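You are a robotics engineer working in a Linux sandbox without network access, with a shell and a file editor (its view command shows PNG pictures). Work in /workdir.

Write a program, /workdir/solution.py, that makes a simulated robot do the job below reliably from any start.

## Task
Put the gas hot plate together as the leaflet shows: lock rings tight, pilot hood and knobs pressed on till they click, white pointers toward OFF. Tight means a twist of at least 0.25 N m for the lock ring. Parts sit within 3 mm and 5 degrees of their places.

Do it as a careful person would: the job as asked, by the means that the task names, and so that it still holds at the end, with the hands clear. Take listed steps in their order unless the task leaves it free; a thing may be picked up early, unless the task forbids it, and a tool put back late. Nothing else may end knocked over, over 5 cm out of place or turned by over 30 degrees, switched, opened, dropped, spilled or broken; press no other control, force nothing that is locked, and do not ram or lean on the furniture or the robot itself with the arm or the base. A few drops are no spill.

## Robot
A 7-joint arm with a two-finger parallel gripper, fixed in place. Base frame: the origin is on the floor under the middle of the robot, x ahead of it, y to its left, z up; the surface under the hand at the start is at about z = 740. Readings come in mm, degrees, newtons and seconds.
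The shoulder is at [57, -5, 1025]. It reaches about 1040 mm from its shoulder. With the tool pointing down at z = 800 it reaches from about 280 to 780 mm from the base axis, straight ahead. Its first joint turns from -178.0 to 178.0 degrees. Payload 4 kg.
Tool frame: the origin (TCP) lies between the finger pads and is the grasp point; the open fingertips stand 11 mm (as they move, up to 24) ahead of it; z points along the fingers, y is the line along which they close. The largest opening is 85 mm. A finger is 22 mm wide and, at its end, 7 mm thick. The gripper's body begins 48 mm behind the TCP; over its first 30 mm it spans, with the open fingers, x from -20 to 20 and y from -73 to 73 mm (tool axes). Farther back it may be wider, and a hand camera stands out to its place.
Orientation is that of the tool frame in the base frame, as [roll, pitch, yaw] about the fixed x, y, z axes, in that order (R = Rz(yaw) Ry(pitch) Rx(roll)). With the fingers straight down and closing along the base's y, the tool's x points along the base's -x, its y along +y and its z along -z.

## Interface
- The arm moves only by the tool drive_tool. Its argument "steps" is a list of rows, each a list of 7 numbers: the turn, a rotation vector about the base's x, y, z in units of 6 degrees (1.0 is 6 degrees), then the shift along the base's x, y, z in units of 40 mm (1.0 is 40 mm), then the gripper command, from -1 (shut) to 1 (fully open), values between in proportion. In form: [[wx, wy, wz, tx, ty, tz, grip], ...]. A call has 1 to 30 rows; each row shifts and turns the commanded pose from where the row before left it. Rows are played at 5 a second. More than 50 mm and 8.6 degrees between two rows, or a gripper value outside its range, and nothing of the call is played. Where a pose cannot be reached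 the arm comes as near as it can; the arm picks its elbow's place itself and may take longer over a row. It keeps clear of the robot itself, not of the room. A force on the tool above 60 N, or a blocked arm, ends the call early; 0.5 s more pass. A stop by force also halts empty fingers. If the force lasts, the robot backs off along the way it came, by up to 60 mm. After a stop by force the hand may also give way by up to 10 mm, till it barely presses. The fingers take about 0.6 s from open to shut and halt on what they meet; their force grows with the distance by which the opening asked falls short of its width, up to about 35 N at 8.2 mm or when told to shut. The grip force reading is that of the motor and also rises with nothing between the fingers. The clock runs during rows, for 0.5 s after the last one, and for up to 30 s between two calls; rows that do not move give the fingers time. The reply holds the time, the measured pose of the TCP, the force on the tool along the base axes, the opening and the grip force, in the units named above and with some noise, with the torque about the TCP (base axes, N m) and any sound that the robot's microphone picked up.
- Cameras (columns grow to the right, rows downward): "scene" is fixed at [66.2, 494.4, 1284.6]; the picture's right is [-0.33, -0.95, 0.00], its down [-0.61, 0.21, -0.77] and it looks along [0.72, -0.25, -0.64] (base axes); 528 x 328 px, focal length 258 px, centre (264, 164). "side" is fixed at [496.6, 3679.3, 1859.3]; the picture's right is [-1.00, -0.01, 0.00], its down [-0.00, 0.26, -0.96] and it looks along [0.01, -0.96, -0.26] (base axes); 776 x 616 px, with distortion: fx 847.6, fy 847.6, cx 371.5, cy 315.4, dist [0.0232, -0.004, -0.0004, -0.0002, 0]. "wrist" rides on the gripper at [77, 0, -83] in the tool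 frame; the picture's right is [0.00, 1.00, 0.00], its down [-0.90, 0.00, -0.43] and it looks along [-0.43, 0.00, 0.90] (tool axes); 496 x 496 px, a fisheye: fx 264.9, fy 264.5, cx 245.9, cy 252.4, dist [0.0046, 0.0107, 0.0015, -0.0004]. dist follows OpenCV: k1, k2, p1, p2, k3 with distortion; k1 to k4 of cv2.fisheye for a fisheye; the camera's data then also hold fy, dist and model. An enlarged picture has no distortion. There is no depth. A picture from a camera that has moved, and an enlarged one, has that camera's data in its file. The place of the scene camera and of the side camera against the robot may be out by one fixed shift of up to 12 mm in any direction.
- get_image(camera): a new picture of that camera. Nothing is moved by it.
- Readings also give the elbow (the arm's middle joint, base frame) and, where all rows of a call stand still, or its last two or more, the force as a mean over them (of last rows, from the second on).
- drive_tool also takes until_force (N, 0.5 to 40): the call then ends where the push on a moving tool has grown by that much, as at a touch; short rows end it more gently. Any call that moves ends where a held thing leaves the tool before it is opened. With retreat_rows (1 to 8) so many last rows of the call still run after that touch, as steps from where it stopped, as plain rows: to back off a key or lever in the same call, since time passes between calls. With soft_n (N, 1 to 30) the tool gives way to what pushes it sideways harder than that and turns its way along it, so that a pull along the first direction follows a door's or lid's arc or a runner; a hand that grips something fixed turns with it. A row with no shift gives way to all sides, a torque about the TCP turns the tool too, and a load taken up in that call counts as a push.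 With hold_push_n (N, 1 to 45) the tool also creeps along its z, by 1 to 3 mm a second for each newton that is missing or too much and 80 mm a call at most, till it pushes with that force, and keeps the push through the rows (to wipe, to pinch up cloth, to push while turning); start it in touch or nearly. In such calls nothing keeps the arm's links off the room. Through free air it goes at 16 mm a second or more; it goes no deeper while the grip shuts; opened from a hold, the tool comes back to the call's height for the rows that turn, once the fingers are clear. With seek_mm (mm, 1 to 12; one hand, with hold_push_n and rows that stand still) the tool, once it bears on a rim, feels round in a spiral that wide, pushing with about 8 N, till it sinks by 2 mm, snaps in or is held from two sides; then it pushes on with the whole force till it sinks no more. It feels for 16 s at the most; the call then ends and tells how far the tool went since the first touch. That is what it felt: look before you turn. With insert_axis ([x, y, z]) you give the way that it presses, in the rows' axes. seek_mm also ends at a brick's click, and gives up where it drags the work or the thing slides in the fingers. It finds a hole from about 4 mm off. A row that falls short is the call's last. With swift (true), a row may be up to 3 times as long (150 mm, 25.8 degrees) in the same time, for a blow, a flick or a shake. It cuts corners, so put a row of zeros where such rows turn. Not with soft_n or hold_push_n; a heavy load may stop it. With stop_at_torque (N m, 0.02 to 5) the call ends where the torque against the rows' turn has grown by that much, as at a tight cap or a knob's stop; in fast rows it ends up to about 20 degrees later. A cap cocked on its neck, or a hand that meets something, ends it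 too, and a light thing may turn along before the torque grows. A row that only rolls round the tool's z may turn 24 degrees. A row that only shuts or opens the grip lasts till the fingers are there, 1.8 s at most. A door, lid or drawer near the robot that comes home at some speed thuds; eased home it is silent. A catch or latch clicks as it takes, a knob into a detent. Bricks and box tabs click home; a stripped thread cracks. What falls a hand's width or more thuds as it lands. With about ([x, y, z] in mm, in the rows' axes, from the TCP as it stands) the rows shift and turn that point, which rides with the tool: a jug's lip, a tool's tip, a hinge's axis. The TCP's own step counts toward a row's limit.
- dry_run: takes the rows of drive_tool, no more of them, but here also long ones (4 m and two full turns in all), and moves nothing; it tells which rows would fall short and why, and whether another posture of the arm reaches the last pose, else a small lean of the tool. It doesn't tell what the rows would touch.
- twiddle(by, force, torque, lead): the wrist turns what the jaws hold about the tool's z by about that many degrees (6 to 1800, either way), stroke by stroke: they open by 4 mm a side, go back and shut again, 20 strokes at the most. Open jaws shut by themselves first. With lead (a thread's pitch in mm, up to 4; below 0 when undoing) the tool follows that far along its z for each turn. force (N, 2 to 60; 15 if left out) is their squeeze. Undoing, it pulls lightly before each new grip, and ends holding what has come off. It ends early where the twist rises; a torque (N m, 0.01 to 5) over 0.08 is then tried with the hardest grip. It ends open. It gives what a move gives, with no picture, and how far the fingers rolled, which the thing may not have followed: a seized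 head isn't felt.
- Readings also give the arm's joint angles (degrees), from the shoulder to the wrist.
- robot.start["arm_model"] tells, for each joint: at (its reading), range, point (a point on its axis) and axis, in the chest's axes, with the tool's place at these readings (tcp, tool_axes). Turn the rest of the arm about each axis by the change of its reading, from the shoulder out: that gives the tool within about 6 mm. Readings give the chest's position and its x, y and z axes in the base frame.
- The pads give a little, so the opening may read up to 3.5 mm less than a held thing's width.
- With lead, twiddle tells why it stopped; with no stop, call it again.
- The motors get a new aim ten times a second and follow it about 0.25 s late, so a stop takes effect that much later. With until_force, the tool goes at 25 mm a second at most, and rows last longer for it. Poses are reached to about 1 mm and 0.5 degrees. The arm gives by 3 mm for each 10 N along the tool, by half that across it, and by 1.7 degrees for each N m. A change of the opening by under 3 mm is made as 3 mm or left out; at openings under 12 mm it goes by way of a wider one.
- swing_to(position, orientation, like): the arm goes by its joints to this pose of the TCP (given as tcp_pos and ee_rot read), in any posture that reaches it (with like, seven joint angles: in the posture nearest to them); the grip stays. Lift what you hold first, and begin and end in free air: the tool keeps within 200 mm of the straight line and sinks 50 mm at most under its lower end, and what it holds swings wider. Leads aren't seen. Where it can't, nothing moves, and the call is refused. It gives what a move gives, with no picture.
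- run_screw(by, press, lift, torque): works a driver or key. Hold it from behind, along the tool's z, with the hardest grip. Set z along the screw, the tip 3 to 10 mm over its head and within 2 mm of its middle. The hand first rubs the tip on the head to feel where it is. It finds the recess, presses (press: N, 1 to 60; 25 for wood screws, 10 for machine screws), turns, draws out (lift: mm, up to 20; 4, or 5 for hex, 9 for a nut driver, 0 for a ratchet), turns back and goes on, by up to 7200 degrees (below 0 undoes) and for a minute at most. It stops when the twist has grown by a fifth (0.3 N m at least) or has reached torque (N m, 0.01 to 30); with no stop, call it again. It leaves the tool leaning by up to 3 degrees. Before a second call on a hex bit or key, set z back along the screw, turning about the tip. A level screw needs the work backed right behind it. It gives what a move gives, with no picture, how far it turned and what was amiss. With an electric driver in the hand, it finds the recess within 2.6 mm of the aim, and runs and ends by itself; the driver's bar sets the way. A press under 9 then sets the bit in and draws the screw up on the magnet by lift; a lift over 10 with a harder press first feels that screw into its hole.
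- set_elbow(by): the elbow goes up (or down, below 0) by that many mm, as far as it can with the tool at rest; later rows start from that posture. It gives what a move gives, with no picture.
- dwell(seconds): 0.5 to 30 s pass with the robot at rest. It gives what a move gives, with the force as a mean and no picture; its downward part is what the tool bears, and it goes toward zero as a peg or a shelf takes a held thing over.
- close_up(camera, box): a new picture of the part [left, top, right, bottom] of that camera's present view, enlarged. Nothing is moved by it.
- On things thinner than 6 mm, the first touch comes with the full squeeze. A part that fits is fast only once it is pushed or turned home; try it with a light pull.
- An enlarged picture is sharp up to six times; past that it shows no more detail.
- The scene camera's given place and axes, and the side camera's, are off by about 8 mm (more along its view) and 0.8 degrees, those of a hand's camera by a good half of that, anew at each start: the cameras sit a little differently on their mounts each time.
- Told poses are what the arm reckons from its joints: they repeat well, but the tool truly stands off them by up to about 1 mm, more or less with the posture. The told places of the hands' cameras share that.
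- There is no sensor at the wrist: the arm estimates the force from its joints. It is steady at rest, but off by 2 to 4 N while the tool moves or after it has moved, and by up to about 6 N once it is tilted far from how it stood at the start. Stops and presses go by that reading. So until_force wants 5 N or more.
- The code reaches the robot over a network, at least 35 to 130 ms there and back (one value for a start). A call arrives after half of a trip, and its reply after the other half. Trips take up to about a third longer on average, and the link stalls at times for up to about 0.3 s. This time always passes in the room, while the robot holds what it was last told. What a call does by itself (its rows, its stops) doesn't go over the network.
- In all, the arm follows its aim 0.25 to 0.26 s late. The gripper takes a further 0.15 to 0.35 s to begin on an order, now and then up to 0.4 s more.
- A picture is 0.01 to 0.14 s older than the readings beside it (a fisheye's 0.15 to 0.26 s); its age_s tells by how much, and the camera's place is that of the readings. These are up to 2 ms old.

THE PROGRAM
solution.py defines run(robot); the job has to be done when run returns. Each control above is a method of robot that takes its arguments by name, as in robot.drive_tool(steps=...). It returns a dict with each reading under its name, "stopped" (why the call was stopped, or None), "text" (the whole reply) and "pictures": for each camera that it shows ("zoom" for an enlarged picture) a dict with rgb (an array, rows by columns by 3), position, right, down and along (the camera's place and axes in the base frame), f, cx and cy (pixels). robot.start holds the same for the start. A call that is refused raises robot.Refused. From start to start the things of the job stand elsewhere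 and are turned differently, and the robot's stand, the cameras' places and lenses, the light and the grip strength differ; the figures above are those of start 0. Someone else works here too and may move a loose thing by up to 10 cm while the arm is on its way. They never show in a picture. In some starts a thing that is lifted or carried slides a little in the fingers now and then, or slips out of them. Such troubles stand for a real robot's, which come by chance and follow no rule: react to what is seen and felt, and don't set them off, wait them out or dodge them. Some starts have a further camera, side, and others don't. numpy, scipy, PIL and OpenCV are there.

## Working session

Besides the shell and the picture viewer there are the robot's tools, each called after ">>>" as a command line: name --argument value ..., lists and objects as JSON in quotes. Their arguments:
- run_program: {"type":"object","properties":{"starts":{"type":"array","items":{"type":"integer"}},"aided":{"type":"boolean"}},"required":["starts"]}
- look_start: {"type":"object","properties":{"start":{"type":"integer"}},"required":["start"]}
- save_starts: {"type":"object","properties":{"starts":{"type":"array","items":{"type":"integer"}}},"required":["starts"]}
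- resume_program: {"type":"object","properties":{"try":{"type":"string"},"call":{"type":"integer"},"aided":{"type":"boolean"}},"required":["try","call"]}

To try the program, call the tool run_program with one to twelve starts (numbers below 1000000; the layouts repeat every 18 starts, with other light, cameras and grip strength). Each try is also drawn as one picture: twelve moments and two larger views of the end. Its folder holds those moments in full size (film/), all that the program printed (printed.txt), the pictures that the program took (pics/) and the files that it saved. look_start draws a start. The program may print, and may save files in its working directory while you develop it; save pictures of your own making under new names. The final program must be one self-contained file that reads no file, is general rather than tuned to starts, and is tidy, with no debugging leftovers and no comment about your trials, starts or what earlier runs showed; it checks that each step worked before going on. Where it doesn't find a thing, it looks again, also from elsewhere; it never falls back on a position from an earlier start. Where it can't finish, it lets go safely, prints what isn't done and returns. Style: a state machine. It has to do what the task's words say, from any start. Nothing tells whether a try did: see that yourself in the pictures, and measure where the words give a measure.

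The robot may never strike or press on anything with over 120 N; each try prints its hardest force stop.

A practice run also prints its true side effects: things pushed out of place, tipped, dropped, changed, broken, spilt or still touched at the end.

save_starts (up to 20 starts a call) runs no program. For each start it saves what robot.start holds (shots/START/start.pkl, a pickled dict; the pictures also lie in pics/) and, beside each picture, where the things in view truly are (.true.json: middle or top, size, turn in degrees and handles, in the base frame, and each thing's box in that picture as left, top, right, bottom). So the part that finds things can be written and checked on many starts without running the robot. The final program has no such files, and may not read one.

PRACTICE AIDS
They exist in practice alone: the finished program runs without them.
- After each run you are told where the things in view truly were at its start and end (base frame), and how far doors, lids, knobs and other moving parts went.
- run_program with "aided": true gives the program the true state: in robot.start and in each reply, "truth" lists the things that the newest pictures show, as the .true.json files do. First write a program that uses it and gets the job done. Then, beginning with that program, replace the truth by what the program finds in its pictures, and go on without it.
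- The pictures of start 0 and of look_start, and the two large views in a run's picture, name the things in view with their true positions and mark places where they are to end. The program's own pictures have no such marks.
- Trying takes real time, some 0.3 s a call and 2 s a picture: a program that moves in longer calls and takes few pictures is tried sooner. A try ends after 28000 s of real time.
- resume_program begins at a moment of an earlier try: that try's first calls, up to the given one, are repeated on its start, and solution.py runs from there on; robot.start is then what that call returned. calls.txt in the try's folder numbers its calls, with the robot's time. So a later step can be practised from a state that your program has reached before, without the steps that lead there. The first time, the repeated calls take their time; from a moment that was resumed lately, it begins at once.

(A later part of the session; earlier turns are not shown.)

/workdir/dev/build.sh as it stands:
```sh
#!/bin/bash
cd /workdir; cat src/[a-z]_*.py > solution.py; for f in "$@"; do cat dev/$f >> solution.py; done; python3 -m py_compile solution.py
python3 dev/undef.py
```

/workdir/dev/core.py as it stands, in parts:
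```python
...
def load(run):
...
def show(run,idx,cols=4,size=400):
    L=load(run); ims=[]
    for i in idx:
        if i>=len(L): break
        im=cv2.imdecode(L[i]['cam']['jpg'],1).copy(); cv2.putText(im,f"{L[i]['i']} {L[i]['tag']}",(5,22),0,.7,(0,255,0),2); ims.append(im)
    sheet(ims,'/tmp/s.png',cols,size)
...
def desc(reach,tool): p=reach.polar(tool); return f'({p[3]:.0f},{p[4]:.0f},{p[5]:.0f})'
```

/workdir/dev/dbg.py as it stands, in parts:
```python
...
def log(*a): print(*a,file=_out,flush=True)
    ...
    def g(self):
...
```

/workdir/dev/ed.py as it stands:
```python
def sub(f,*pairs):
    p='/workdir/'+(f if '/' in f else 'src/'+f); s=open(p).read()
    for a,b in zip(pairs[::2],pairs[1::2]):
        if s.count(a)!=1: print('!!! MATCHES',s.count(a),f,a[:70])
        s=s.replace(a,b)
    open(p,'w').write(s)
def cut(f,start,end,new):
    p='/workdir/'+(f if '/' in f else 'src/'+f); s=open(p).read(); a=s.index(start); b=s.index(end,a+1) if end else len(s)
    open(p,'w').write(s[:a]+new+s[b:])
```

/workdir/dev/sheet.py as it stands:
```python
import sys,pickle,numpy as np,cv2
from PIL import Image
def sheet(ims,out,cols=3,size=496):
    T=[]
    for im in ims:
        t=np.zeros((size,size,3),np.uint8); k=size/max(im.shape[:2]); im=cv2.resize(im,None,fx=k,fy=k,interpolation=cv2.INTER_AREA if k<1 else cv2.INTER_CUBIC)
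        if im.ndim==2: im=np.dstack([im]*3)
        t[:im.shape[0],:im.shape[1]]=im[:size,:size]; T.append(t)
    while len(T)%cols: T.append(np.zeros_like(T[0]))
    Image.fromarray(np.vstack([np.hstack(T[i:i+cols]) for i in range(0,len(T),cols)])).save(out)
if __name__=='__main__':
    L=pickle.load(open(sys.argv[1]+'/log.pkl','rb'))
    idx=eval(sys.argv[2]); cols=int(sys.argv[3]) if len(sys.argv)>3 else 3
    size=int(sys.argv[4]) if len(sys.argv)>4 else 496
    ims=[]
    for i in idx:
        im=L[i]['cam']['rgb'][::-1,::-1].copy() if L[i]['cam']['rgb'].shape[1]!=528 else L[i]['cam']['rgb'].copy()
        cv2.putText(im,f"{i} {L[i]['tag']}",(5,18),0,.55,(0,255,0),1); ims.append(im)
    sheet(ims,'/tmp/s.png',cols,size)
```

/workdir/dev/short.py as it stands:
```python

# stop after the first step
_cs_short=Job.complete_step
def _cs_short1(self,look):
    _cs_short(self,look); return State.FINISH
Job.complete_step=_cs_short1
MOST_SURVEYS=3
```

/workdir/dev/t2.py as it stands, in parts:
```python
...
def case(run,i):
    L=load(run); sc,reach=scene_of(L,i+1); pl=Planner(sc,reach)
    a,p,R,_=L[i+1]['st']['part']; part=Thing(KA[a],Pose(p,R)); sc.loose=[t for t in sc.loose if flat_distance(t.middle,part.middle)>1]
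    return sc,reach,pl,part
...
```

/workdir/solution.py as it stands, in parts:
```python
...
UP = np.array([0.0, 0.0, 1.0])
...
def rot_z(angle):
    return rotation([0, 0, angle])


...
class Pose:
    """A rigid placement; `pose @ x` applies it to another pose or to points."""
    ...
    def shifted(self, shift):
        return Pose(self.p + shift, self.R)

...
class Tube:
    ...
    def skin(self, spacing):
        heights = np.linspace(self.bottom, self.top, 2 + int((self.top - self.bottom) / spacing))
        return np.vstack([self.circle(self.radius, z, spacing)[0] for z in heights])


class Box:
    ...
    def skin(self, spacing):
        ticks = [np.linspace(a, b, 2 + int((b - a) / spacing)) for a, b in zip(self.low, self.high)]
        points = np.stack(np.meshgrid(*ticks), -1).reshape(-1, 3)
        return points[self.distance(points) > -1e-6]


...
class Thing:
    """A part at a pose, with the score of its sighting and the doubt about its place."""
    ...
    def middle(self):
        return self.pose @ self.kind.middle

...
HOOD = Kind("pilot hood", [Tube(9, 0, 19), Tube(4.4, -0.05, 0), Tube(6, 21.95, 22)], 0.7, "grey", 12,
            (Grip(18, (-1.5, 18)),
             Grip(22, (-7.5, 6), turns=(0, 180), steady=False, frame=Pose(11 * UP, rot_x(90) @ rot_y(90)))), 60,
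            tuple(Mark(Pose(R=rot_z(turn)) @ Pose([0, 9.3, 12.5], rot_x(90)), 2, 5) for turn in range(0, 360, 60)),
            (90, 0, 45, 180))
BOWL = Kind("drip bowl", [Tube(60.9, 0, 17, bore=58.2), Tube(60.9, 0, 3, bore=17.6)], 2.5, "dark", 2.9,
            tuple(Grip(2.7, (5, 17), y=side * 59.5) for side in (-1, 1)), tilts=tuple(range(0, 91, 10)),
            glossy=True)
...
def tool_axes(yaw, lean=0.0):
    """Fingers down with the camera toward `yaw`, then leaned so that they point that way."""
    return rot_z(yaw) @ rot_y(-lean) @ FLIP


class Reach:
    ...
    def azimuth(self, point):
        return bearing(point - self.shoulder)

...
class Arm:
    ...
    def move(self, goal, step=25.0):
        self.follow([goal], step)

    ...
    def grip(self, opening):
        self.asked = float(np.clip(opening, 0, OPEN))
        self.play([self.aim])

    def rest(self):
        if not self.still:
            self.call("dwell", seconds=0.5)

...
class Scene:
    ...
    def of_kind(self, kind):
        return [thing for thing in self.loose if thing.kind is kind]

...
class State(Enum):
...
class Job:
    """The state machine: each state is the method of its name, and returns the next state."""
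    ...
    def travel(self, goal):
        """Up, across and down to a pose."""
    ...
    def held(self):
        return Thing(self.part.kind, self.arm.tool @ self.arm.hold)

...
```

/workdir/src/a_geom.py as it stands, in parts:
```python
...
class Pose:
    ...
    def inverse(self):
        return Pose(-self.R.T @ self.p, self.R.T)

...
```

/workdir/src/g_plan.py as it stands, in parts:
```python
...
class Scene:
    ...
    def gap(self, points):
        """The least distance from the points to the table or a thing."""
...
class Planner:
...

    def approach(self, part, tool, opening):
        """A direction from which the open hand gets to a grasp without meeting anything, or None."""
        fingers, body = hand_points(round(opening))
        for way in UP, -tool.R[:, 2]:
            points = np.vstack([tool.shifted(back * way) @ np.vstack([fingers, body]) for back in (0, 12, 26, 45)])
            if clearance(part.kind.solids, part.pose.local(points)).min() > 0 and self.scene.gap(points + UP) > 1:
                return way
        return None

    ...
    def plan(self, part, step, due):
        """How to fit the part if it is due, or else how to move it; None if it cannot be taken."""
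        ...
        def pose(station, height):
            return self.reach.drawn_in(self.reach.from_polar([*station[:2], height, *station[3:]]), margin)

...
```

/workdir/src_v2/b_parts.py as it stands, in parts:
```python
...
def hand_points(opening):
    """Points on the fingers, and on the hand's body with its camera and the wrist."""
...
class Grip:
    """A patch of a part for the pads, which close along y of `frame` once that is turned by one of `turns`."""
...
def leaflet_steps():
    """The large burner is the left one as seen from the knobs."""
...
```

>>> run_program --starts '[126,133,122]' --aided true

```text
start 126: the program ran to its end; ended at 1097 s after 613 calls; force stops 0; side effects: none; picture: runs/037_start126/film.png
truly, at the start (base frame, mm): gas hot plate middle [691.0, 48.0, 786.0], turned -86.0 degrees; drip bowl middle [535.0, 330.0, 748.0], turned -87.0 degrees; large burner head middle [498.0, -112.0, 752.0], turned -151.0 degrees; large burner cap middle [502.0, 144.0, 747.0], turned -104.0 degrees; pan grate middle [756.0, 435.0, 771.0], turned -18.0 degrees; drip bowl middle [565.0, -240.0, 748.0], turned -174.0 degrees; small burner head middle [480.0, 223.0, 752.0], turned -89.0 degrees; small burner cap middle [508.0, -10.0, 747.0], turned -126.0 degrees; pan grate middle [733.0, -246.0, 771.0], turned -89.0 degrees; lock ring middle [535.0, 476.0, 746.0], turned 120.0 degrees; gas knob middle [605.0, 462.0, 753.0], turned -2.0 degrees; lock ring middle [515.0, -486.0, 746.0], turned -108.0 degrees; gas knob middle [781.0, -392.0, 753.0], turned 37.0 degrees; pilot hood middle [745.0, 307.0, 749.0], turned 167.0 degrees
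truly, at the end (base frame, mm): gas hot plate middle [691.0, 48.0, 786.0], turned -86.0 degrees; drip bowl middle [704.0, 141.0, 818.0], turned -112.0 degrees; large burner head middle [703.0, 141.0, 832.0], turned -117.0 degrees; large burner cap middle [704.0, 142.0, 844.0], turned -100.0 degrees; pan grate middle [514.0, 319.0, 771.0], turned -90.0 degrees; drip bowl middle [716.0, -43.0, 818.0], turned -157.0 degrees; small burner head middle [716.0, -43.0, 832.0], turned 170.0 degrees; small burner cap middle [717.0, -43.0, 844.0], turned -137.0 degrees; pan grate middle [597.0, -442.0, 771.0], turned -157.0 degrees; lock ring middle [716.0, -43.0, 819.0], turned 60.0 degrees; gas knob middle [605.0, 462.0, 753.0], turned -2.0 degrees; lock ring middle [703.0, 141.0, 819.0], turned -123.0 degrees; gas knob middle [781.0, -392.0, 753.0], turned 37.0 degrees; pilot hood middle [709.0, 49.0, 825.0], turned -159.0 degrees
PREPARE: no cover
PREPARE: no cover
PREPARE: no cover
Not done: pan grate, pan grate, gas knob, gas knob

start 133: the program ran to its end; ended at 1471 s after 822 calls; force stops 0; side effects: none; picture: runs/037_start133/film.png
truly, at the start (base frame, mm): gas hot plate middle [627.0, 59.0, 786.0], turned -91.0 degrees; drip bowl middle [462.0, 335.0, 748.0], turned -89.0 degrees; large burner head middle [399.0, -100.0, 752.0], turned -61.0 degrees; large burner cap middle [382.0, 146.0, 747.0], turned -104.0 degrees; pan grate middle [687.0, 424.0, 771.0], turned -68.0 degrees; drip bowl middle [481.0, -242.0, 748.0], turned -11.0 degrees; small burner head middle [404.0, 224.0, 752.0], turned -79.0 degrees; small burner cap middle [437.0, 2.0, 747.0], turned -93.0 degrees; pan grate middle [647.0, -225.0, 771.0], turned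 -92.0 degrees; lock ring middle [402.0, 445.0, 746.0], turned -157.0 degrees; gas knob middle [394.0, 540.0, 753.0], turned -77.0 degrees; lock ring middle [413.0, -379.0, 746.0], turned 60.0 degrees; gas knob middle [757.0, -345.0, 753.0], turned -95.0 degrees; pilot hood middle [427.0, 77.0, 749.0], turned 125.0 degrees
truly, at the end (base frame, mm): gas hot plate middle [627.0, 59.0, 786.0], turned -91.0 degrees; drip bowl middle [648.0, 150.0, 818.0], turned -119.0 degrees; large burner head middle [648.0, 151.0, 832.0], turned -32.0 degrees; large burner cap middle [649.0, 151.0, 844.0], turned -120.0 degrees; pan grate middle [687.0, 424.0, 771.0], turned -68.0 degrees; drip bowl middle [643.0, -34.0, 818.0], turned 2.0 degrees; small burner head middle [643.0, -34.0, 832.0], turned -111.0 degrees; small burner cap middle [644.0, -34.0, 844.0], turned -94.0 degrees; pan grate middle [541.0, -224.0, 771.0], turned -90.0 degrees; lock ring middle [648.0, 150.0, 819.0], turned 156.0 degrees; gas knob middle [394.0, 540.0, 753.0], turned -77.0 degrees; lock ring middle [643.0, -34.0, 819.0], turned 134.0 degrees; gas knob middle [757.0, -345.0, 753.0], turned -95.0 degrees; pilot hood middle [645.0, 58.0, 825.0], turned 107.0 degrees
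PREPARE: no cover
PICK: the part has slipped from the fingers
PICK: the pilot hood is not where it was
Not done: pan grate, pan grate, gas knob, gas knob

start 122: the program ran to its end; ended at 1568 s after 741 calls; force stops 0; side effects: none; picture: runs/037_start122/film.png
truly, at the start (base frame, mm): gas hot plate middle [611.0, -52.0, 786.0], turned -89.0 degrees; drip bowl middle [418.0, 257.0, 748.0], turned -88.0 degrees; large burner head middle [401.0, -181.0, 752.0], turned -81.0 degrees; large burner cap middle [402.0, 64.0, 747.0], turned -41.0 degrees; pan grate middle [666.0, 234.0, 771.0], turned 167.0 degrees; drip bowl middle [443.0, -339.0, 748.0], turned -95.0 degrees; small burner head middle [529.0, 250.0, 752.0], turned -140.0 degrees; small burner cap middle [439.0, -52.0, 747.0], turned -31.0 degrees; pan grate middle [670.0, -351.0, 771.0], turned 154.0 degrees; lock ring middle [508.0, 383.0, 746.0], turned -65.0 degrees; gas knob middle [428.0, 421.0, 753.0], turned 68.0 degrees; lock ring middle [484.0, -457.0, 746.0], turned -110.0 degrees; gas knob middle [401.0, -468.0, 753.0], turned 154.0 degrees; pilot hood middle [522.0, 168.0, 749.0], turned 136.0 degrees
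truly, at the end (base frame, mm): gas hot plate middle [611.0, -52.0, 786.0], turned -89.0 degrees; drip bowl middle [629.0, 41.0, 818.0], turned -113.0 degrees; large burner head middle [628.0, 40.0, 832.0], turned -50.0 degrees; large burner cap middle [628.0, 40.0, 844.0], turned -56.0 degrees; pan grate middle [667.0, 234.0, 771.0], turned -150.0 degrees; drip bowl middle [631.0, -144.0, 818.0], turned -65.0 degrees; small burner head middle [630.0, -144.0, 832.0], turned 176.0 degrees; small burner cap middle [630.0, -143.0, 844.0], turned -45.0 degrees; pan grate middle [483.0, -328.0, 771.0], turned 180.0 degrees; lock ring middle [628.0, 40.0, 819.0], turned -123.0 degrees; gas knob middle [428.0, 421.0, 753.0], turned 68.0 degrees; lock ring middle [630.0, -144.0, 819.0], turned -77.0 degrees; gas knob middle [401.0, -468.0, 753.0], turned 154.0 degrees; pilot hood middle [629.0, -52.0, 825.0], turned 149.0 degrees
PICK: the part has slipped from the fingers
PREPARE: no cover
Not done: pan grate, pan grate, gas knob, gas knob
```

```bash
cd /workdir/runs; for s in 126 133 122; do echo == $s; grep -E "^(LOCATE|SURVEY|SEEK|CHECK|GIVEUP|NOCOVER|PREPARE)|COVER|under|plan |TROUBLE" 037_start$s/out.txt | sed -E 's/ #[0-9]+ t=/@/; s/ +/ /g; s/(drip|burner|pilot|lock|pan|gas) //g; s/\(-?[0-9]+,-?[0-9]+,-?[0-9]+\)//g; s/\| #.*//' | grep -v PREPARE | cut -c1-150 | tr '\n' ';' ; echo; done
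```

```text
== 126
SURVEY hood@45.2; under [];LOCATE hood@92.6; COVER hood [-66. -43. 11.]; plan SET_ASIDE0 6.5 w6.5  ;SURVEY hood@128.5; under [('hood', 0.89, 'err [-0.5 2.5 2.2] true ya')];LOCATE hood@147.4;LOCATE hood@151.8; plan SET_ASIDE0 3.0 w6.5  ;LOCATE hood@184.2; plan SET_ASIDE90 4.7 w22  ;LOCATE hood@236.3; plan FIT0 14.5 w18  ;CHECK hood@291.7;LOCATE bowl@297.7; COVER bowl [-7. 0. 8.]; plan SET_ASIDE0 0.8 w6.5  ;LOCATE bowl@330.5; plan FIT0 0.4 w2.7  ;CHECK bowl@368.6;SURVEY bowl@372.1; under [('knob', 0.82, 'err [-2.7 -4.6 0.7] true ya'), ('bowl', 0.7, 'err [ 0.2 -8.9 0.7] true ya')];LOCATE bowl@414.6;LOCATE bowl@418.9; plan SET_ASIDE0 0.8 w6.5  ;LOCATE bowl@457.2; plan FIT0 0.4 w2.7  ;CHECK bowl@491.8;LOCATE ring@495.3; COVER ring [-9. 63. 6.]; plan SET_ASIDE0 0.8 w6.5  ;LOCATE ring@530.0; plan FIT0 axial 9.7 w48  ;CHECK ring@684.8;SURVEY ring@688.1; under [('knob', 0.9, 'err [-3.9 -0.7 0.7] true ya'), ('ring', 0.78, 'err [0.1 1.3 0.2] true yaw 1')];LOCATE ring@708.9;LOCATE ring@714.3; plan SET_ASIDE0 0.8 w6.5  ;LOCATE ring@746.2; plan FIT0 0.4 w48  ;CHECK ring@896.0;LOCATE large head@899.3;NOCOVER; TROUBLE no cover ;RECOVER large head@905.0;LOCATE large head@917.2; plan FIT0 0.3 w56  ;CHECK large head@950.4;LOCATE small head@953.6; plan FIT0 4.2 w42  ;CHECK small head@992.0;LOCATE large cap@995.3;NOCOVER; TROUBLE no cover ;RECOVER large cap@999.9;LOCATE large cap@1008.8; plan FIT0 0.6 w58  ;CHECK large cap@1040.4;LOCATE small cap@1043.5;NOCOVER; TROUBLE no cover ;RECOVER small cap@1048.0;LOCATE small cap@1058.2; plan FIT0 0.6 w44  ;CHECK small cap@1090.3;
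== 133
SURVEY hood@44.2; under [];LOCATE hood@68.1;NOCOVER; TROUBLE no cover ;RECOVER hood@74.1;LOCATE hood@80.7; plan SET_ASIDE90 0.8 w18  ;LOCATE hood@134.5; plan FIT0 13.9 w18  ; TROUBLE the part has slipped from the fingers ;RECOVER hood@156.7;SEEK hood@157.8;LOCATE hood@171.4; plan FIT0 21.1 w18  ; TROUBLE the hood is not where it was ;RECOVER hood@203.9;LOCATE hood@207.1;LOCATE hood@218.6; plan SET_ASIDE90 0.7 w18  ;LOCATE hood@284.6; plan FIT0 13.9 w18  ;CHECK hood@340.6;LOCATE bowl@345.6; COVER bowl [ -9. -13. 8.]; plan SET_ASIDE0 0.8 w6.5  ;LOCATE bowl@378.1; plan FIT0 0.4 w2.7  ;CHECK bowl@417.0;LOCATE bowl@420.6;LOCATE bowl@425.7; plan SET_ASIDE0 0.8 w6.5  ;LOCATE bowl@457.6; plan FIT0 0.4 w2.7  ;CHECK bowl@493.2;LOCATE ring@497.6; COVER ring [4. 6. 6.]; plan SET_ASIDE0 0.8 w6.5  ;LOCATE ring@532.7; plan FIT0 0.4 w48  ;CHECK ring@680.0;SURVEY ring@683.5; under [('ring', 0.71, 'err [ 0.7 -1.4 -0. ] true ya')];LOCATE ring@694.5;LOCATE ring@699.4; plan SET_ASIDE0 0.8 w6.5  ;LOCATE ring@731.0; plan FIT0 0.5 w48  ;CHECK ring@873.6;LOCATE large head@877.1; COVER large head [-20. 65. 12.]; plan SET_ASIDE0 0.8 w6.5  ;SURVEY large head@912.8; under [('large head', 0.6, 'err [-4.6 -0.2 -0. ] true ya')];LOCATE large head@1015.7;LOCATE large head@1022.4; plan SET_ASIDE0 0.8 w6.5  ;SURVEY large head@1056.8; under [];LOCATE large head@1066.0; plan FIT0 0.3 w56  ;CHECK large head@1102.3;LOCATE small head@1105.8; plan FIT0 0.3 w42  ;CHECK small head@1140.7;LOCATE large cap@1144.1; COVER large cap [13. 38. 7.]; plan SET_ASIDE0 0.8 w6.5  ;SURVEY large cap@1183.5; under [];LOCATE large cap@1226.4;LOCATE large cap@1233.8; plan SET_ASIDE0 0.8 w6.5  ;LOCATE large cap@1271.0; plan FIT0 0.6 w58  ;CHECK large cap@1304.5;LOCATE small cap@1307.7; COVER small cap [-21. -25. 7.]; plan SET_ASIDE0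 0.8 w6.5  ;SURVEY small cap@1344.7; under [];LOCATE small cap@1386.5;LOCATE small cap@1393.1; plan SET_ASIDE0 0.8 w6.5  ;LOCATE small cap@1430.3; plan FIT0 0.6 w44  ;CHECK small cap@1463.6;
== 122
SURVEY hood@44.4; under [];LOCATE hood@72.7; COVER hood [-49. -56. 11.]; plan SET_ASIDE0 0.8 w6.5  ;SURVEY hood@104.2; under [('small head', 0.98, 'err [-0.1 -0.6 0.1] true ya'), ('hood', 0.8, 'err [0.9 1.4 2.1] true yaw 1')];LOCATE hood@127.8;LOCATE hood@142.2;LOCATE hood@155.8; plan SET_ASIDE0 0.8 w6.5  ; TROUBLE the part has slipped from the fingers ;RECOVER hood@176.7;SEEK hood@177.8;LOCATE hood@188.9; plan SET_ASIDE0 0.8 w6.5  ;LOCATE hood@255.5; plan SET_ASIDE90 9.7 w18  ;LOCATE hood@308.0; plan FIT0 15.8 w18  ;CHECK hood@357.3;LOCATE bowl@364.2; COVER bowl [ 1. 12. 8.]; plan SET_ASIDE0 0.8 w6.5  ;LOCATE bowl@418.9; plan FIT0 0.4 w2.7  ;CHECK bowl@454.4;LOCATE bowl@458.0;LOCATE bowl@463.1; plan SET_ASIDE0 0.8 w6.5  ;LOCATE bowl@520.7; plan FIT0 0.4 w2.7  ;CHECK bowl@556.9;LOCATE ring@563.7; COVER ring [-13. 34. 6.]; plan SET_ASIDE0 0.8 w6.5  ;LOCATE ring@627.6; plan FIT0 0.4 w48  ;CHECK ring@774.2;SURVEY ring@777.6; under [('ring', 0.76, 'err [-0.1 0.9 0.1] true ya')];LOCATE ring@782.9;LOCATE ring@788.2; plan SET_ASIDE0 0.8 w6.5  ;LOCATE ring@846.1; plan FIT0 0.4 w48  ;CHECK ring@989.4;LOCATE large head@993.0; COVER large head [-8. 28. 12.]; plan SET_ASIDE0 0.8 w6.5  ;SURVEY large head@1058.6; under [('large head', 0.83, 'err [-3.7 1. 0.1] true ya')];LOCATE large head@1100.5;LOCATE large head@1106.2; plan SET_ASIDE0 0.8 w6.5  ;LOCATE large head@1172.3; plan FIT0 0.3 w56  ;CHECK large head@1206.7;LOCATE small head@1209.9; plan FIT0 0.3 w42  ;CHECK small head@1245.6;LOCATE large cap@1249.0;NOCOVER; TROUBLE no cover ;RECOVER large cap@1277.7;LOCATE large cap@1298.5; plan FIT0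 0.6 w58  ;CHECK large cap@1331.7;LOCATE small cap@1335.0; COVER small cap [ 28. -31. 7.]; plan SET_ASIDE0 0.8 w6.5  ;SURVEY small cap@1407.4; under [];LOCATE small cap@1449.6;LOCATE small cap@1456.2; plan SET_ASIDE0 0.8 w6.5  ;LOCATE small cap@1527.2; plan FIT0 0.6 w44  ;CHECK small cap@1560.7;
```

```bash
cd /workdir/dev; cat > inbowl.py <<'E'

# ---- the hood is let go into a loose bowl (twice: once without the search for it)
_nb=[0]; _g=[None]; _seat=Job.seat
def _bseat(self):
    sc=self.scene; arm=self.arm
    if _g[0] is None: _g[0]=np.random.default_rng(int(abs(sc.plate.p[0])*1000)+3)
    if _nb[0]>=3: return _seat(self)
    _nb[0]+=1; g=_g[0]; b=sc.of_kind(BOWL)[int(g.integers(2))]
    p=b.middle+rot_z(g.uniform(0,360))@[g.uniform(10,42),0,0]
    tool=Pose(R=tool_axes(self.reach.azimuth(p)+g.uniform(-60,60),g.uniform(-5,25))); held=Thing(HOOD,tool@arm.hold)
    tool=tool.shifted([p[0]-held.middle[0],p[1]-held.middle[1],sc.table+g.uniform(24,40)-held.skin[:,2].min()])
    self.travel(tool.shifted(70*UP)); arm.move(tool,12); arm.hold=None; arm.grip(arm.opening+14); arm.rest()
    log('   DROPPED hood at',np.round(p-b.middle)); arm.move(tool.shifted(70*UP),12); self.surveys=1
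    return State.SEEK if _nb[0]!=2 else State.CHOOSE
Job.seat=_bseat
E
./build.sh dbg.py inbowl.py short.py; sed -i 's/^MOST_SURVEYS=3/MOST_SURVEYS=4/' ../solution.py
```

```text
(no output)
```

>>> run_program --starts '[133,120,128,119]' --aided true

```text
start 133: the program ran to its end; ended at 828 s after 423 calls; force stops 0; side effects: none; picture: runs/038_start133/film.png
truly, at the start (base frame, mm): gas hot plate middle [627.0, 59.0, 786.0], turned -91.0 degrees; drip bowl middle [462.0, 335.0, 748.0], turned -89.0 degrees; large burner head middle [399.0, -100.0, 752.0], turned -61.0 degrees; large burner cap middle [382.0, 146.0, 747.0], turned -104.0 degrees; pan grate middle [687.0, 424.0, 771.0], turned -68.0 degrees; drip bowl middle [481.0, -242.0, 748.0], turned -11.0 degrees; small burner head middle [404.0, 224.0, 752.0], turned -79.0 degrees; small burner cap middle [437.0, 2.0, 747.0], turned -93.0 degrees; pan grate middle [647.0, -225.0, 771.0], turned -92.0 degrees; lock ring middle [402.0, 445.0, 746.0], turned -157.0 degrees; gas knob middle [394.0, 540.0, 753.0], turned -77.0 degrees; lock ring middle [413.0, -379.0, 746.0], turned 60.0 degrees; gas knob middle [757.0, -345.0, 753.0], turned -95.0 degrees; pilot hood middle [427.0, 77.0, 749.0], turned 125.0 degrees
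truly, at the end (base frame, mm): gas hot plate middle [627.0, 59.0, 786.0], turned -91.0 degrees; drip bowl middle [461.0, 336.0, 748.0], turned -90.0 degrees; large burner head middle [399.0, -100.0, 752.0], turned -61.0 degrees; large burner cap middle [382.0, 146.0, 747.0], turned -104.0 degrees; pan grate middle [687.0, 424.0, 771.0], turned -68.0 degrees; drip bowl middle [481.0, -242.0, 748.0], turned -11.0 degrees; small burner head middle [404.0, 224.0, 752.0], turned -79.0 degrees; small burner cap middle [437.0, 2.0, 747.0], turned -93.0 degrees; pan grate middle [647.0, -225.0, 771.0], turned -92.0 degrees; lock ring middle [404.0, 445.0, 746.0], turned -156.0 degrees; gas knob middle [394.0, 540.0, 753.0], turned -77.0 degrees; lock ring middle [413.0, -379.0, 746.0], turned 60.0 degrees; gas knob middle [757.0, -345.0, 753.0], turned -95.0 degrees; pilot hood middle [645.0, 58.0, 825.0], turned -164.0 degrees
Not done: drip bowl, drip bowl, lock ring, lock ring, large burner head, small burner head, large burner cap, small burner cap, pan grate, pan grate, gas knob, gas knob

start 120: the program ran to its end; ended at 547 s after 337 calls; force stops 0; side effects: none; picture: runs/038_start120/film.png
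truly, at the start (base frame, mm): gas hot plate middle [608.0, -65.0, 786.0], turned -97.0 degrees; drip bowl middle [449.0, 238.0, 748.0], turned -90.0 degrees; large burner head middle [392.0, -181.0, 752.0], turned -107.0 degrees; large burner cap middle [392.0, 11.0, 747.0], turned -176.0 degrees; pan grate middle [682.0, 260.0, 771.0], turned 146.0 degrees; drip bowl middle [471.0, -345.0, 748.0], turned -95.0 degrees; small burner head middle [367.0, 112.0, 752.0], turned 7.0 degrees; small burner cap middle [407.0, -95.0, 747.0], turned 118.0 degrees; pan grate middle [740.0, -380.0, 771.0], turned -118.0 degrees; lock ring middle [649.0, 483.0, 746.0], turned 38.0 degrees; gas knob middle [417.0, 365.0, 753.0], turned 20.0 degrees; lock ring middle [412.0, -539.0, 746.0], turned -110.0 degrees; gas knob middle [575.0, -490.0, 753.0], turned 155.0 degrees; pilot hood middle [426.0, 137.0, 749.0], turned -104.0 degrees
truly, at the end (base frame, mm): gas hot plate middle [608.0, -65.0, 786.0], turned -97.0 degrees; drip bowl middle [451.0, 245.0, 748.0], turned -89.0 degrees; large burner head middle [392.0, -181.0, 752.0], turned -107.0 degrees; large burner cap middle [392.0, 11.0, 747.0], turned -176.0 degrees; pan grate middle [682.0, 260.0, 771.0], turned 146.0 degrees; drip bowl middle [473.0, -348.0, 748.0], turned -96.0 degrees; small burner head middle [367.0, 112.0, 752.0], turned 7.0 degrees; small burner cap middle [407.0, -95.0, 747.0], turned 118.0 degrees; pan grate middle [740.0, -380.0, 771.0], turned -118.0 degrees; lock ring middle [649.0, 483.0, 746.0], turned 38.0 degrees; gas knob middle [417.0, 365.0, 753.0], turned 20.0 degrees; lock ring middle [412.0, -539.0, 746.0], turned -110.0 degrees; gas knob middle [575.0, -490.0, 753.0], turned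 155.0 degrees; pilot hood middle [625.0, -67.0, 825.0], turned 99.0 degrees
Not done: drip bowl, drip bowl, lock ring, lock ring, large burner head, small burner head, large burner cap, small burner cap, pan grate, pan grate, gas knob, gas knob

start 128: the program ran to its end; ended at 1305 s after 623 calls; force stops 0; side effects: none; picture: runs/038_start128/film.png
truly, at the start (base frame, mm): gas hot plate middle [720.0, -11.0, 786.0], turned -93.0 degrees; drip bowl middle [523.0, 297.0, 748.0], turned -84.0 degrees; large burner head middle [490.0, -99.0, 752.0], turned -18.0 degrees; large burner cap middle [478.0, 46.0, 747.0], turned -149.0 degrees; pan grate middle [761.0, 294.0, 771.0], turned 27.0 degrees; drip bowl middle [507.0, -325.0, 748.0], turned -92.0 degrees; small burner head middle [522.0, 183.0, 752.0], turned 91.0 degrees; small burner cap middle [630.0, -250.0, 747.0], turned -120.0 degrees; pan grate middle [802.0, -321.0, 771.0], turned 2.0 degrees; lock ring middle [604.0, 429.0, 746.0], turned 61.0 degrees; gas knob middle [820.0, 439.0, 753.0], turned 121.0 degrees; lock ring middle [556.0, -488.0, 746.0], turned 171.0 degrees; gas knob middle [498.0, -179.0, 753.0], turned -61.0 degrees; pilot hood middle [559.0, 58.0, 749.0], turned -115.0 degrees
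truly, at the end (base frame, mm): gas hot plate middle [720.0, -11.0, 786.0], turned -93.0 degrees; drip bowl middle [520.0, 299.0, 748.0], turned -84.0 degrees; large burner head middle [487.0, -94.0, 752.0], turned -18.0 degrees; large burner cap middle [478.0, 46.0, 747.0], turned -149.0 degrees; pan grate middle [761.0, 294.0, 771.0], turned 27.0 degrees; drip bowl middle [548.0, -159.0, 785.0], turned -95.0 degrees; small burner head middle [500.0, 170.0, 752.0], turned 92.0 degrees; small burner cap middle [636.0, -242.0, 747.0], turned -119.0 degrees; pan grate middle [802.0, -321.0, 771.0], turned 2.0 degrees; lock ring middle [604.0, 429.0, 746.0], turned 61.0 degrees; gas knob middle [820.0, 439.0, 753.0], turned 121.0 degrees; lock ring middle [556.0, -488.0, 746.0], turned 171.0 degrees; gas knob middle [464.0, -150.0, 753.0], turned -27.0 degrees; pilot hood middle [738.0, -12.0, 825.0], turned 14.0 degrees
SET_ASIDE: stopped in row 4: the held thing left the tool; the commanded pose is now the measured one
SEAT: the pilot hood does not sit well in the fingers
Not done: drip bowl, drip bowl, lock ring, lock ring, large burner head, small burner head, large burner cap, small burner cap, pan grate, pan grate, gas knob, gas knob

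start 119: the program ran to its end; ended at 711 s after 374 calls; force stops 0; side effects: none; picture: runs/038_start119/film.png
truly, at the start (base frame, mm): gas hot plate middle [660.0, 40.0, 786.0], turned -90.0 degrees; drip bowl middle [524.0, 367.0, 748.0], turned 28.0 degrees; large burner head middle [443.0, -380.0, 752.0], turned 32.0 degrees; large burner cap middle [474.0, 128.0, 747.0], turned 4.0 degrees; pan grate middle [754.0, 337.0, 771.0], turned 6.0 degrees; drip bowl middle [608.0, -451.0, 748.0], turned -129.0 degrees; small burner head middle [452.0, 227.0, 752.0], turned -99.0 degrees; small burner cap middle [480.0, 15.0, 747.0], turned -3.0 degrees; pan grate middle [670.0, -247.0, 771.0], turned -87.0 degrees; lock ring middle [482.0, 533.0, 746.0], turned -83.0 degrees; gas knob middle [690.0, 549.0, 753.0], turned -139.0 degrees; lock ring middle [503.0, -272.0, 746.0], turned -106.0 degrees; gas knob middle [457.0, -113.0, 753.0], turned -63.0 degrees; pilot hood middle [537.0, -172.0, 749.0], turned -50.0 degrees
truly, at the end (base frame, mm): gas hot plate middle [660.0, 40.0, 786.0], turned -90.0 degrees; drip bowl middle [524.0, 365.0, 748.0], turned 28.0 degrees; large burner head middle [443.0, -380.0, 752.0], turned 32.0 degrees; large burner cap middle [474.0, 128.0, 747.0], turned 4.0 degrees; pan grate middle [754.0, 337.0, 771.0], turned 6.0 degrees; drip bowl middle [608.0, -451.0, 748.0], turned -129.0 degrees; small burner head middle [452.0, 227.0, 752.0], turned -99.0 degrees; small burner cap middle [480.0, 15.0, 747.0], turned -3.0 degrees; pan grate middle [670.0, -247.0, 771.0], turned -87.0 degrees; lock ring middle [482.0, 533.0, 746.0], turned -83.0 degrees; gas knob middle [690.0, 549.0, 753.0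], turned -139.0 degrees; lock ring middle [503.0, -272.0, 746.0], turned -106.0 degrees; gas knob middle [457.0, -113.0, 753.0], turned -63.0 degrees; pilot hood middle [678.0, 40.0, 825.0], turned 17.0 degrees
PICK: the pilot hood does not sit well in the fingers
Not done: drip bowl, drip bowl, lock ring, lock ring, large burner head, small burner head, large burner cap, small burner cap, pan grate, pan grate, gas knob, gas knob
```

```bash
cd /workdir/runs; for s in 133 120 128 119; do echo == $s; grep -E "^(LOCATE|SURVEY|SEEK|CHECK|GIVEUP)|DROPPED|TUMBLED|plan |TROUBLE" 038_start$s/out.txt | sed -E 's/ #[0-9]+ t=/@/; s/ +/ /g; s/(drip|burner|pilot|lock|pan|gas) //g; s/\(-?[0-9]+,-?[0-9]+,-?[0-9]+\)//g; s/\| #.*//; s/ d \[.*\] tilt/ tilt/; s/true yaw [-0-9.]+//; s/ hood@/@/' | cut -c1-150 | tr '\n' ';' ; echo; done
```

```text
== 133
SURVEY@44.3;LOCATE@68.7; plan SET_ASIDE90 0.8 w18  ;LOCATE@122.7; plan FIT0 13.9 w18  ; DROPPED hood at [-21. -7. 0.];SEEK@162.9;LOCATE@178.4; pic 25 TUMBLED s0.74 tilt 1.0 err [ 1. -0.6 -0.8]  tilt 0 foot 743.0; plan FIT0 0.9 w18  ; DROPPED hood at [-6. 16. 0.];SURVEY@222.2;LOCATE@381.6; pic 67 TUMBLED s0.29 tilt 0.0 err [ 21. -572.1 2. ]  tilt 90 foot 738.0;LOCATE@394.1; pic 70 TUMBLED s0.68 tilt 95.1 err [ 1.1 -0.5 0.1]  tilt 90 foot 738.0;LOCATE@414.2;LOCATE@455.9; plan SET_ASIDE0 0.4 w48  ;LOCATE@483.8; pic 81 TUMBLED s0.81 tilt 90.0 err [ 1.6 -0.9 -0.2]  tilt 90 foot 738.0; plan SET_ASIDE90 14.9 w18  ;LOCATE@546.4; pic 87 TUMBLED s0.56 tilt 89.8 err [ 1.3 -2.1 1.2]  tilt 90 foot 738.0; plan FIT0 13.7 w18  ; DROPPED hood at [ 30. -20. 0.];SEEK@602.2;LOCATE@613.5; pic 95 TUMBLED s0.83 tilt 99.8 err [ 0.9 -1.2 -0.4]  tilt 100 foot 737.0;LOCATE@626.7;LOCATE@661.7; plan SET_ASIDE0 0.4 w48  ;LOCATE@690.1; pic 105 TUMBLED s0.66 tilt 99.9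 err [ 1. -1.1 0.5]  tilt 100 foot 737.0; plan SET_ASIDE100 3.9 w26.54890413221152  ;LOCATE@759.0; pic 111 TUMBLED s0.63 tilt 89.8 err [ 0.1 -2. 0.4]  tilt 90 foot 738.0; plan FIT0 14.6 w18  ;CHECK@818.4;
== 120
SURVEY@43.0;LOCATE@91.6; plan FIT0 14.8 w18  ; DROPPED hood at [-15. 16. 0.];SEEK@128.8;LOCATE@141.3; pic 26 TUMBLED s0.69 tilt 90.8 err [-0.2 0.6 0.2]  tilt 90 foot 738.0; plan FIT0 18.3 w18  ; DROPPED hood at [7. 9. 0.];LOCATE@185.9; pic 33 TUMBLED s0.25 tilt 90.0 err [-141.5 229.6 -0. ]  tilt 90 foot 738.0;SURVEY@196.2;LOCATE@247.8; pic 46 TUMBLED s0.27 tilt 90.0 err [-142. 241.7 -0. ]  tilt 90 foot 738.0;SURVEY@260.6;LOCATE@421.9; pic 84 TUMBLED s0.85 tilt 90.0 err [ 0.2 0.6 -0.2]  tilt 90 foot 738.0; plan FIT0 20.5 w18  ; DROPPED hood at [ 23. -25. 0.];SEEK@470.4;LOCATE@483.8; pic 93 TUMBLED s0.82 tilt 0.2 err [ 0.1 -0.1 -0. ]  tilt 0 foot 743.0; plan FIT0 1.1 w18  ;CHECK@535.4;
== 128
SURVEY@42.9;LOCATE@93.2; plan SET_ASIDE90 3.8 w22  ;LOCATE@147.2; plan FIT0 15.3 w18  ; DROPPED hood at [12. 4. 0.];SEEK@180.5;LOCATE@191.3; pic 31 TUMBLED s0.81 tilt 89.1 err [-1.1 0.8 -2. ]  tilt 90 foot 738.0;LOCATE@204.9; plan SET_ASIDE0 0.4 w2.7  ;LOCATE@271.1; pic 40 TUMBLED s0.64 tilt 89.7 err [-1. 0.9 -0.8]  tilt 88 foot 737.0; plan FIT0 21.1 w18  ; DROPPED hood at [ -1. -29. 0.];SURVEY@317.2;LOCATE@474.8; pic 81 TUMBLED s0.36 tilt 0.0 ;LOCATE@489.1; pic 84 TUMBLED s0.95 tilt 180.0 err [-0.7 -0.8 -1. ]  tilt 180 foot 740.0;LOCATE@507.8;LOCATE@550.2; plan SET_ASIDE0 0.3 w42  ;LOCATE@577.5; pic 95 TUMBLED s0.71 tilt 174.6 err [-1.3 -1.6 0.7]  tilt 180 foot 740.0; plan SET_ASIDE175 5.1 w18  ;LOCATE@644.8; pic 101 TUMBLED s0.63 tilt 180.0 ; plan SET_ASIDE180 2.7 w18  ;LOCATE@710.1; pic 107 TUMBLED s0.67 tilt 180.0 err [-0.7 -0.8 -0.8]  tilt 180 foot 740.0; plan SET_ASIDE180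 3.9 w18  ;LOCATE@777.0; pic 113 TUMBLED s0.91 tilt 180.0 err [-1.5 -0.2 -0.6]  tilt 180 foot 740.0; plan SET_ASIDE180 0.8 w18  ;LOCATE@842.1; pic 119 TUMBLED s0.83 tilt 178.0 err [-1.8 -0. 1.4]  tilt 180 foot 740.0; plan SET_ASIDE178 0.0 w18  ;LOCATE@904.0; pic 125 TUMBLED s0.90 tilt 179.5 err [-1.2 -0.2 1.1]  tilt 180 foot 740.0; plan SET_ASIDE179 0.0 w18  ;LOCATE@966.9; pic 131 TUMBLED s0.84 tilt 177.3 err [-0.6 0.9 0.9]  tilt 180 foot 740.0; plan SET_ASIDE90 21.3 w18  ;LOCATE@1027.6; pic 137 TUMBLED s0.84 tilt 90.0 err [-1. 0.9 -1. ]  tilt 90 foot 738.0; plan FIT0 14.4 w18  ; DROPPED hood at [-31. -16. 0.];SEEK@1069.6;LOCATE@1080.9; pic 145 TUMBLED s0.64 tilt 88.1 err [-0.8 -0.1 -1.4]  tilt 90 foot 739.0; plan SET_ASIDE88 5.2 w26.065956774826006  ; TROUBLE stopped in row 4: the held thing left the tool; the commanded pose is now the measured one ;LOCATE@1163.5; pic 152 TUMBLED s0.71 tilt 87.0 err [-1.4 -0. -1. ]  tilt 88 foot 740.0; plan FIT0 14.7 w18  ; TROUBLE the hood does not sit well in the fingers ;LOCATE@1236.1; pic 160 TUMBLED s0.78 tilt 90.0 err [-0.9 1.2 -0.7]  tilt 90 foot 738.0; plan FIT0 16.0 w18  ;CHECK@1294.9;
== 119
SURVEY@43.9;LOCATE@94.2; plan SET_ASIDE90 5.2 w22  ;LOCATE@146.6; plan FIT0 17.1 w18  ; DROPPED hood at [ 10. -20. 0.];SEEK@185.4;LOCATE@197.5; pic 31 TUMBLED s0.80 tilt 0.2 err [-0.3 0.2 0.1]  tilt 0 foot 743.0; plan FIT0 1.5 w18  ; DROPPED hood at [-15. -13. 0.];LOCATE@250.5; pic 38 TUMBLED s0.16 tilt 180.0 err [-108.5 -298. -0.9]  tilt 90 foot 741.0;SURVEY@262.2;LOCATE@427.6; pic 76 TUMBLED s0.33 tilt 3.3 ;LOCATE@440.3; pic 79 TUMBLED s0.64 tilt 89.3 err [-0.6 0.2 0.1]  tilt 90 foot 741.0; plan SET_ASIDE89 2.6 w23.534222333750115  ; TROUBLE the hood does not sit well in the fingers ;LOCATE@526.4; pic 86 TUMBLED s0.70 tilt 88.2 err [ 0.1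 -0.1 -1. ]  tilt 88 foot 737.0; plan SET_ASIDE90 9.4 w22  ;LOCATE@588.3; pic 92 TUMBLED s0.82 tilt 90.0 err [-0.8 -0.3 -0.2]  tilt 90 foot 738.0; plan FIT0 15.2 w18  ; DROPPED hood at [10. 23. 0.];SEEK@632.2;LOCATE@645.3; pic 100 TUMBLED s0.77 tilt 0.2 err [ 0.3 -0.1 0.4]  tilt 0 foot 743.0; plan FIT0 0.9 w18  ;CHECK@702.7;
```

```bash
cd /workdir/dev; grep -n -A22 "pic 145 TUMBLED" ../runs/038_start128/out.txt | cut -c1-200; python3 -c "
from core import *
show('038_start128',[143,145,146,147,148,149,150,153],4,380)"
```

```text
154:   pic 145 TUMBLED s0.64 d [ 0.1 -0.7  2.8] turn [ 9.5 -0.7 -5.5] tilt 88.1 err [-0.8 -0.1 -1.4] true yaw -109.0 tilt 90 foot 739.0
155-PREPARE pilot hood #526 t=1094.5
156-   pic 146 examine s0.69 d [-0.2 -3.9  0.1] turn [ 0. -0. -0.] tilt 0.0 err [-0.7 -0.  -0.3] true yaw -91.0 tilt 0 foot 740.0
157-   plan SET_ASIDE88  5.2 w26.065956774826006 (-0,0,-25) (-0,0,1)
158-PICK pilot hood #527 t=1094.5
159-   pic 147 hood s0.70 d [0.2 1.2 0. ] turn [-0. -0.  0.] tilt 88.1 err [-0.6  1.1 -1.4] true yaw -109.0 tilt 90 foot 739.0
160-   pic 148 hood s0.67 d [-0.2  0.2 -0. ] turn [-0.  -0.   0.4] tilt 88.1 err [-0.8  1.3 -1.4] true yaw -109.0 tilt 90 foot 739.0
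161-   pic 149 hold s0.78 d [0.1 1.6 2. ] turn [-2.3 -1.1 -4.9] tilt 90.0 err [-0.2  0.1 -0.7] true yaw -113.0 tilt 90 foot 784.0
162-SET_ASIDE pilot hood #538 t=1145.4
163-      #540 drive_tool [600.1, -374.8, 778.3] F [0.4, 0.1, -0.9] w 19.1 stopped in row 4: the held thing left the tool
164-   TROUBLE stopped in row 4: the held thing left the tool; the commanded pose is now the measured one | #540 drive_tool 4  1148.9 [600.1, -374.8, 778.3] [-179.6, 2.6, -27.9] F [0.4, 0.1, -0.9] T [
165-RECOVER pilot hood #540 t=1148.9
166-SET_ASIDE pilot hood #542 t=1151.6
167-   feel True left [-0.   -0.16  7.99] F [0.6, -0.6, -0.3] above seat 4.0
168-   feel True left [-0.1  -0.26  7.89] F [0.5, -0.1, -0.2] above seat 3.9
169-LOCATE pilot hood #548 t=1163.5
170-   pic 152 TUMBLED s0.71 d [-0.1  0.2  2.9] turn [ 4.4 -1.1 -7.4] tilt 87.0 err [-1.4 -0.  -1. ] true yaw -154.0 tilt 88 foot 740.0
171-PREPARE pilot hood #557 t=1174.2
172-   pic 153 examine s0.65 d [-1.5 -3.2  0. ] turn [ 0. -0. -0.] tilt 0.0 err [-1.2  0.9 -0.3] true yaw -90.0 tilt 0 foot 740.0
173-   plan FIT0  14.7 w18 (-22,-42,-32) (-40,4,84)
174-PICK pilot hood #558 t=1174.2
175-   pic 154 hood s0.63 d [-0.3 -0.2  0. ] turn [-0.  -0.  -0.3] tilt 87.0 err [-1.6 -0.3 -1. ] true yaw -154.0 tilt 88 foot 740.0
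176-   pic 155 hood s0.66 d [-0.1 -0.   0. ] turn [-0.  -0.  -0.2] tilt 87.0 err [-1.7 -0.3 -0.9] true yaw -154.0 tilt 88 foot 740.0
```

View /tmp/s.png

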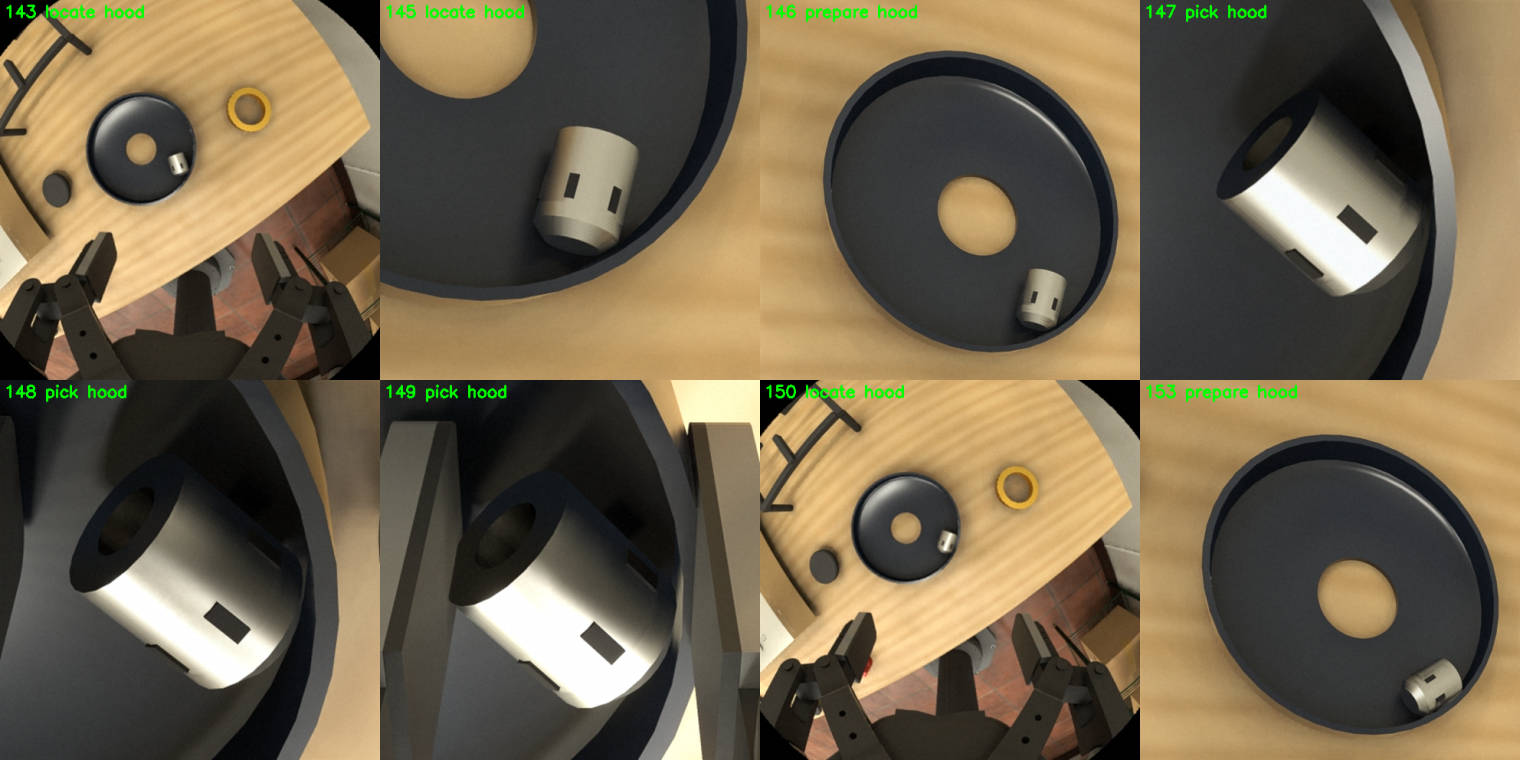

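```bash
cd /workdir/dev; python3 - <<'E'
from ed import *
sub('g_plan.py','''    def approach(self, part, tool, opening):
        """A direction from which the open hand gets to a grasp without meeting anything, or None."""
        fingers, body = hand_points(round(opening))
''','''    def approach(self, part, tool, opening):
        """A direction from which the hand gets to a grasp, and shuts, without meeting anything else; or None."""
        if self.scene.gap(tool @ np.vstack([hand_points(round(opening - shut))[0] for shut in (4, 8, 12)]) + UP) < 0:
            return None
        fingers, body = hand_points(round(opening))
''')
E
cat > t8.py <<'E'
from t2 import *
step=leaflet_steps()[0]; G0=HOOD.grips
for extra in ((),(Grip(18,(-1.5,8),steady=False),))[int(sys.argv[1]):][:1]:
  HOOD.grips=G0+extra
  for i in (95,101,107,113,119,125,146):
    L=load('038_start128'); j=next(l['i'] for l in L[i:] if l['tag'].startswith('pick'))
    sc,reach,pl,part=case('038_start128',j-1); sc.loose.append(part); t=time.time()
    p=pl.plan(part,step,True); print(bool(extra),i,p and (p.purpose.name,round(p.target.tilt),round(p.cost,1),round(p.grip.width,1),p.grip.zs,desc(reach,part.pose@p.hold.inverse()),desc(reach,p.target@p.hold.inverse())),round(time.time()-t),flush=True)
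E
(timeout 570 python3 t8.py 0 & timeout 570 python3 t8.py 1; wait)
```

```text
False 95 ('SET_ASIDE', 175, np.float64(5.1), 18, (-1.5, 18), '(5,-8,28)', '(-13,-16,-39)') 81
True 95 ('SET_ASIDE', 175, np.float64(5.1), 18, (-1.5, 18), '(5,-8,28)', '(-13,-16,-39)') 128
False 101 ('SET_ASIDE', 180, np.float64(2.7), 18, (-1.5, 18), '(-12,-16,-39)', '(-12,-16,-39)') 66
False 107 ('SET_ASIDE', 180, np.float64(2.6), 18, (-1.5, 18), '(-13,-16,-39)', '(-12,-16,-39)') 65
True 101 ('SET_ASIDE', 180, np.float64(2.7), 18, (-1.5, 18), '(-12,-16,-39)', '(-12,-16,-39)') 96
False 113 ('SET_ASIDE', 180, np.float64(4.1), 18, (-1.5, 18), '(14,-14,45)', '(-12,-16,-39)') 89
True 107 ('SET_ASIDE', 180, np.float64(2.6), 18, (-1.5, 18), '(-13,-16,-39)', '(-12,-16,-39)') 101
False 119 ('SET_ASIDE', 178, np.float64(1.7), 18, (-1.5, 18), '(-3,-13,-13)', '(-7,-16,-21)') 78
True 113 ('SET_ASIDE', 180, np.float64(4.1), 18, (-1.5, 18), '(14,-14,45)', '(-12,-16,-39)') 134
False 125 ('SET_ASIDE', 179, np.float64(0.0), 18, (-1.5, 18), '(0,0,3)', '(-0,0,26)') 82
False 146 None 36
```

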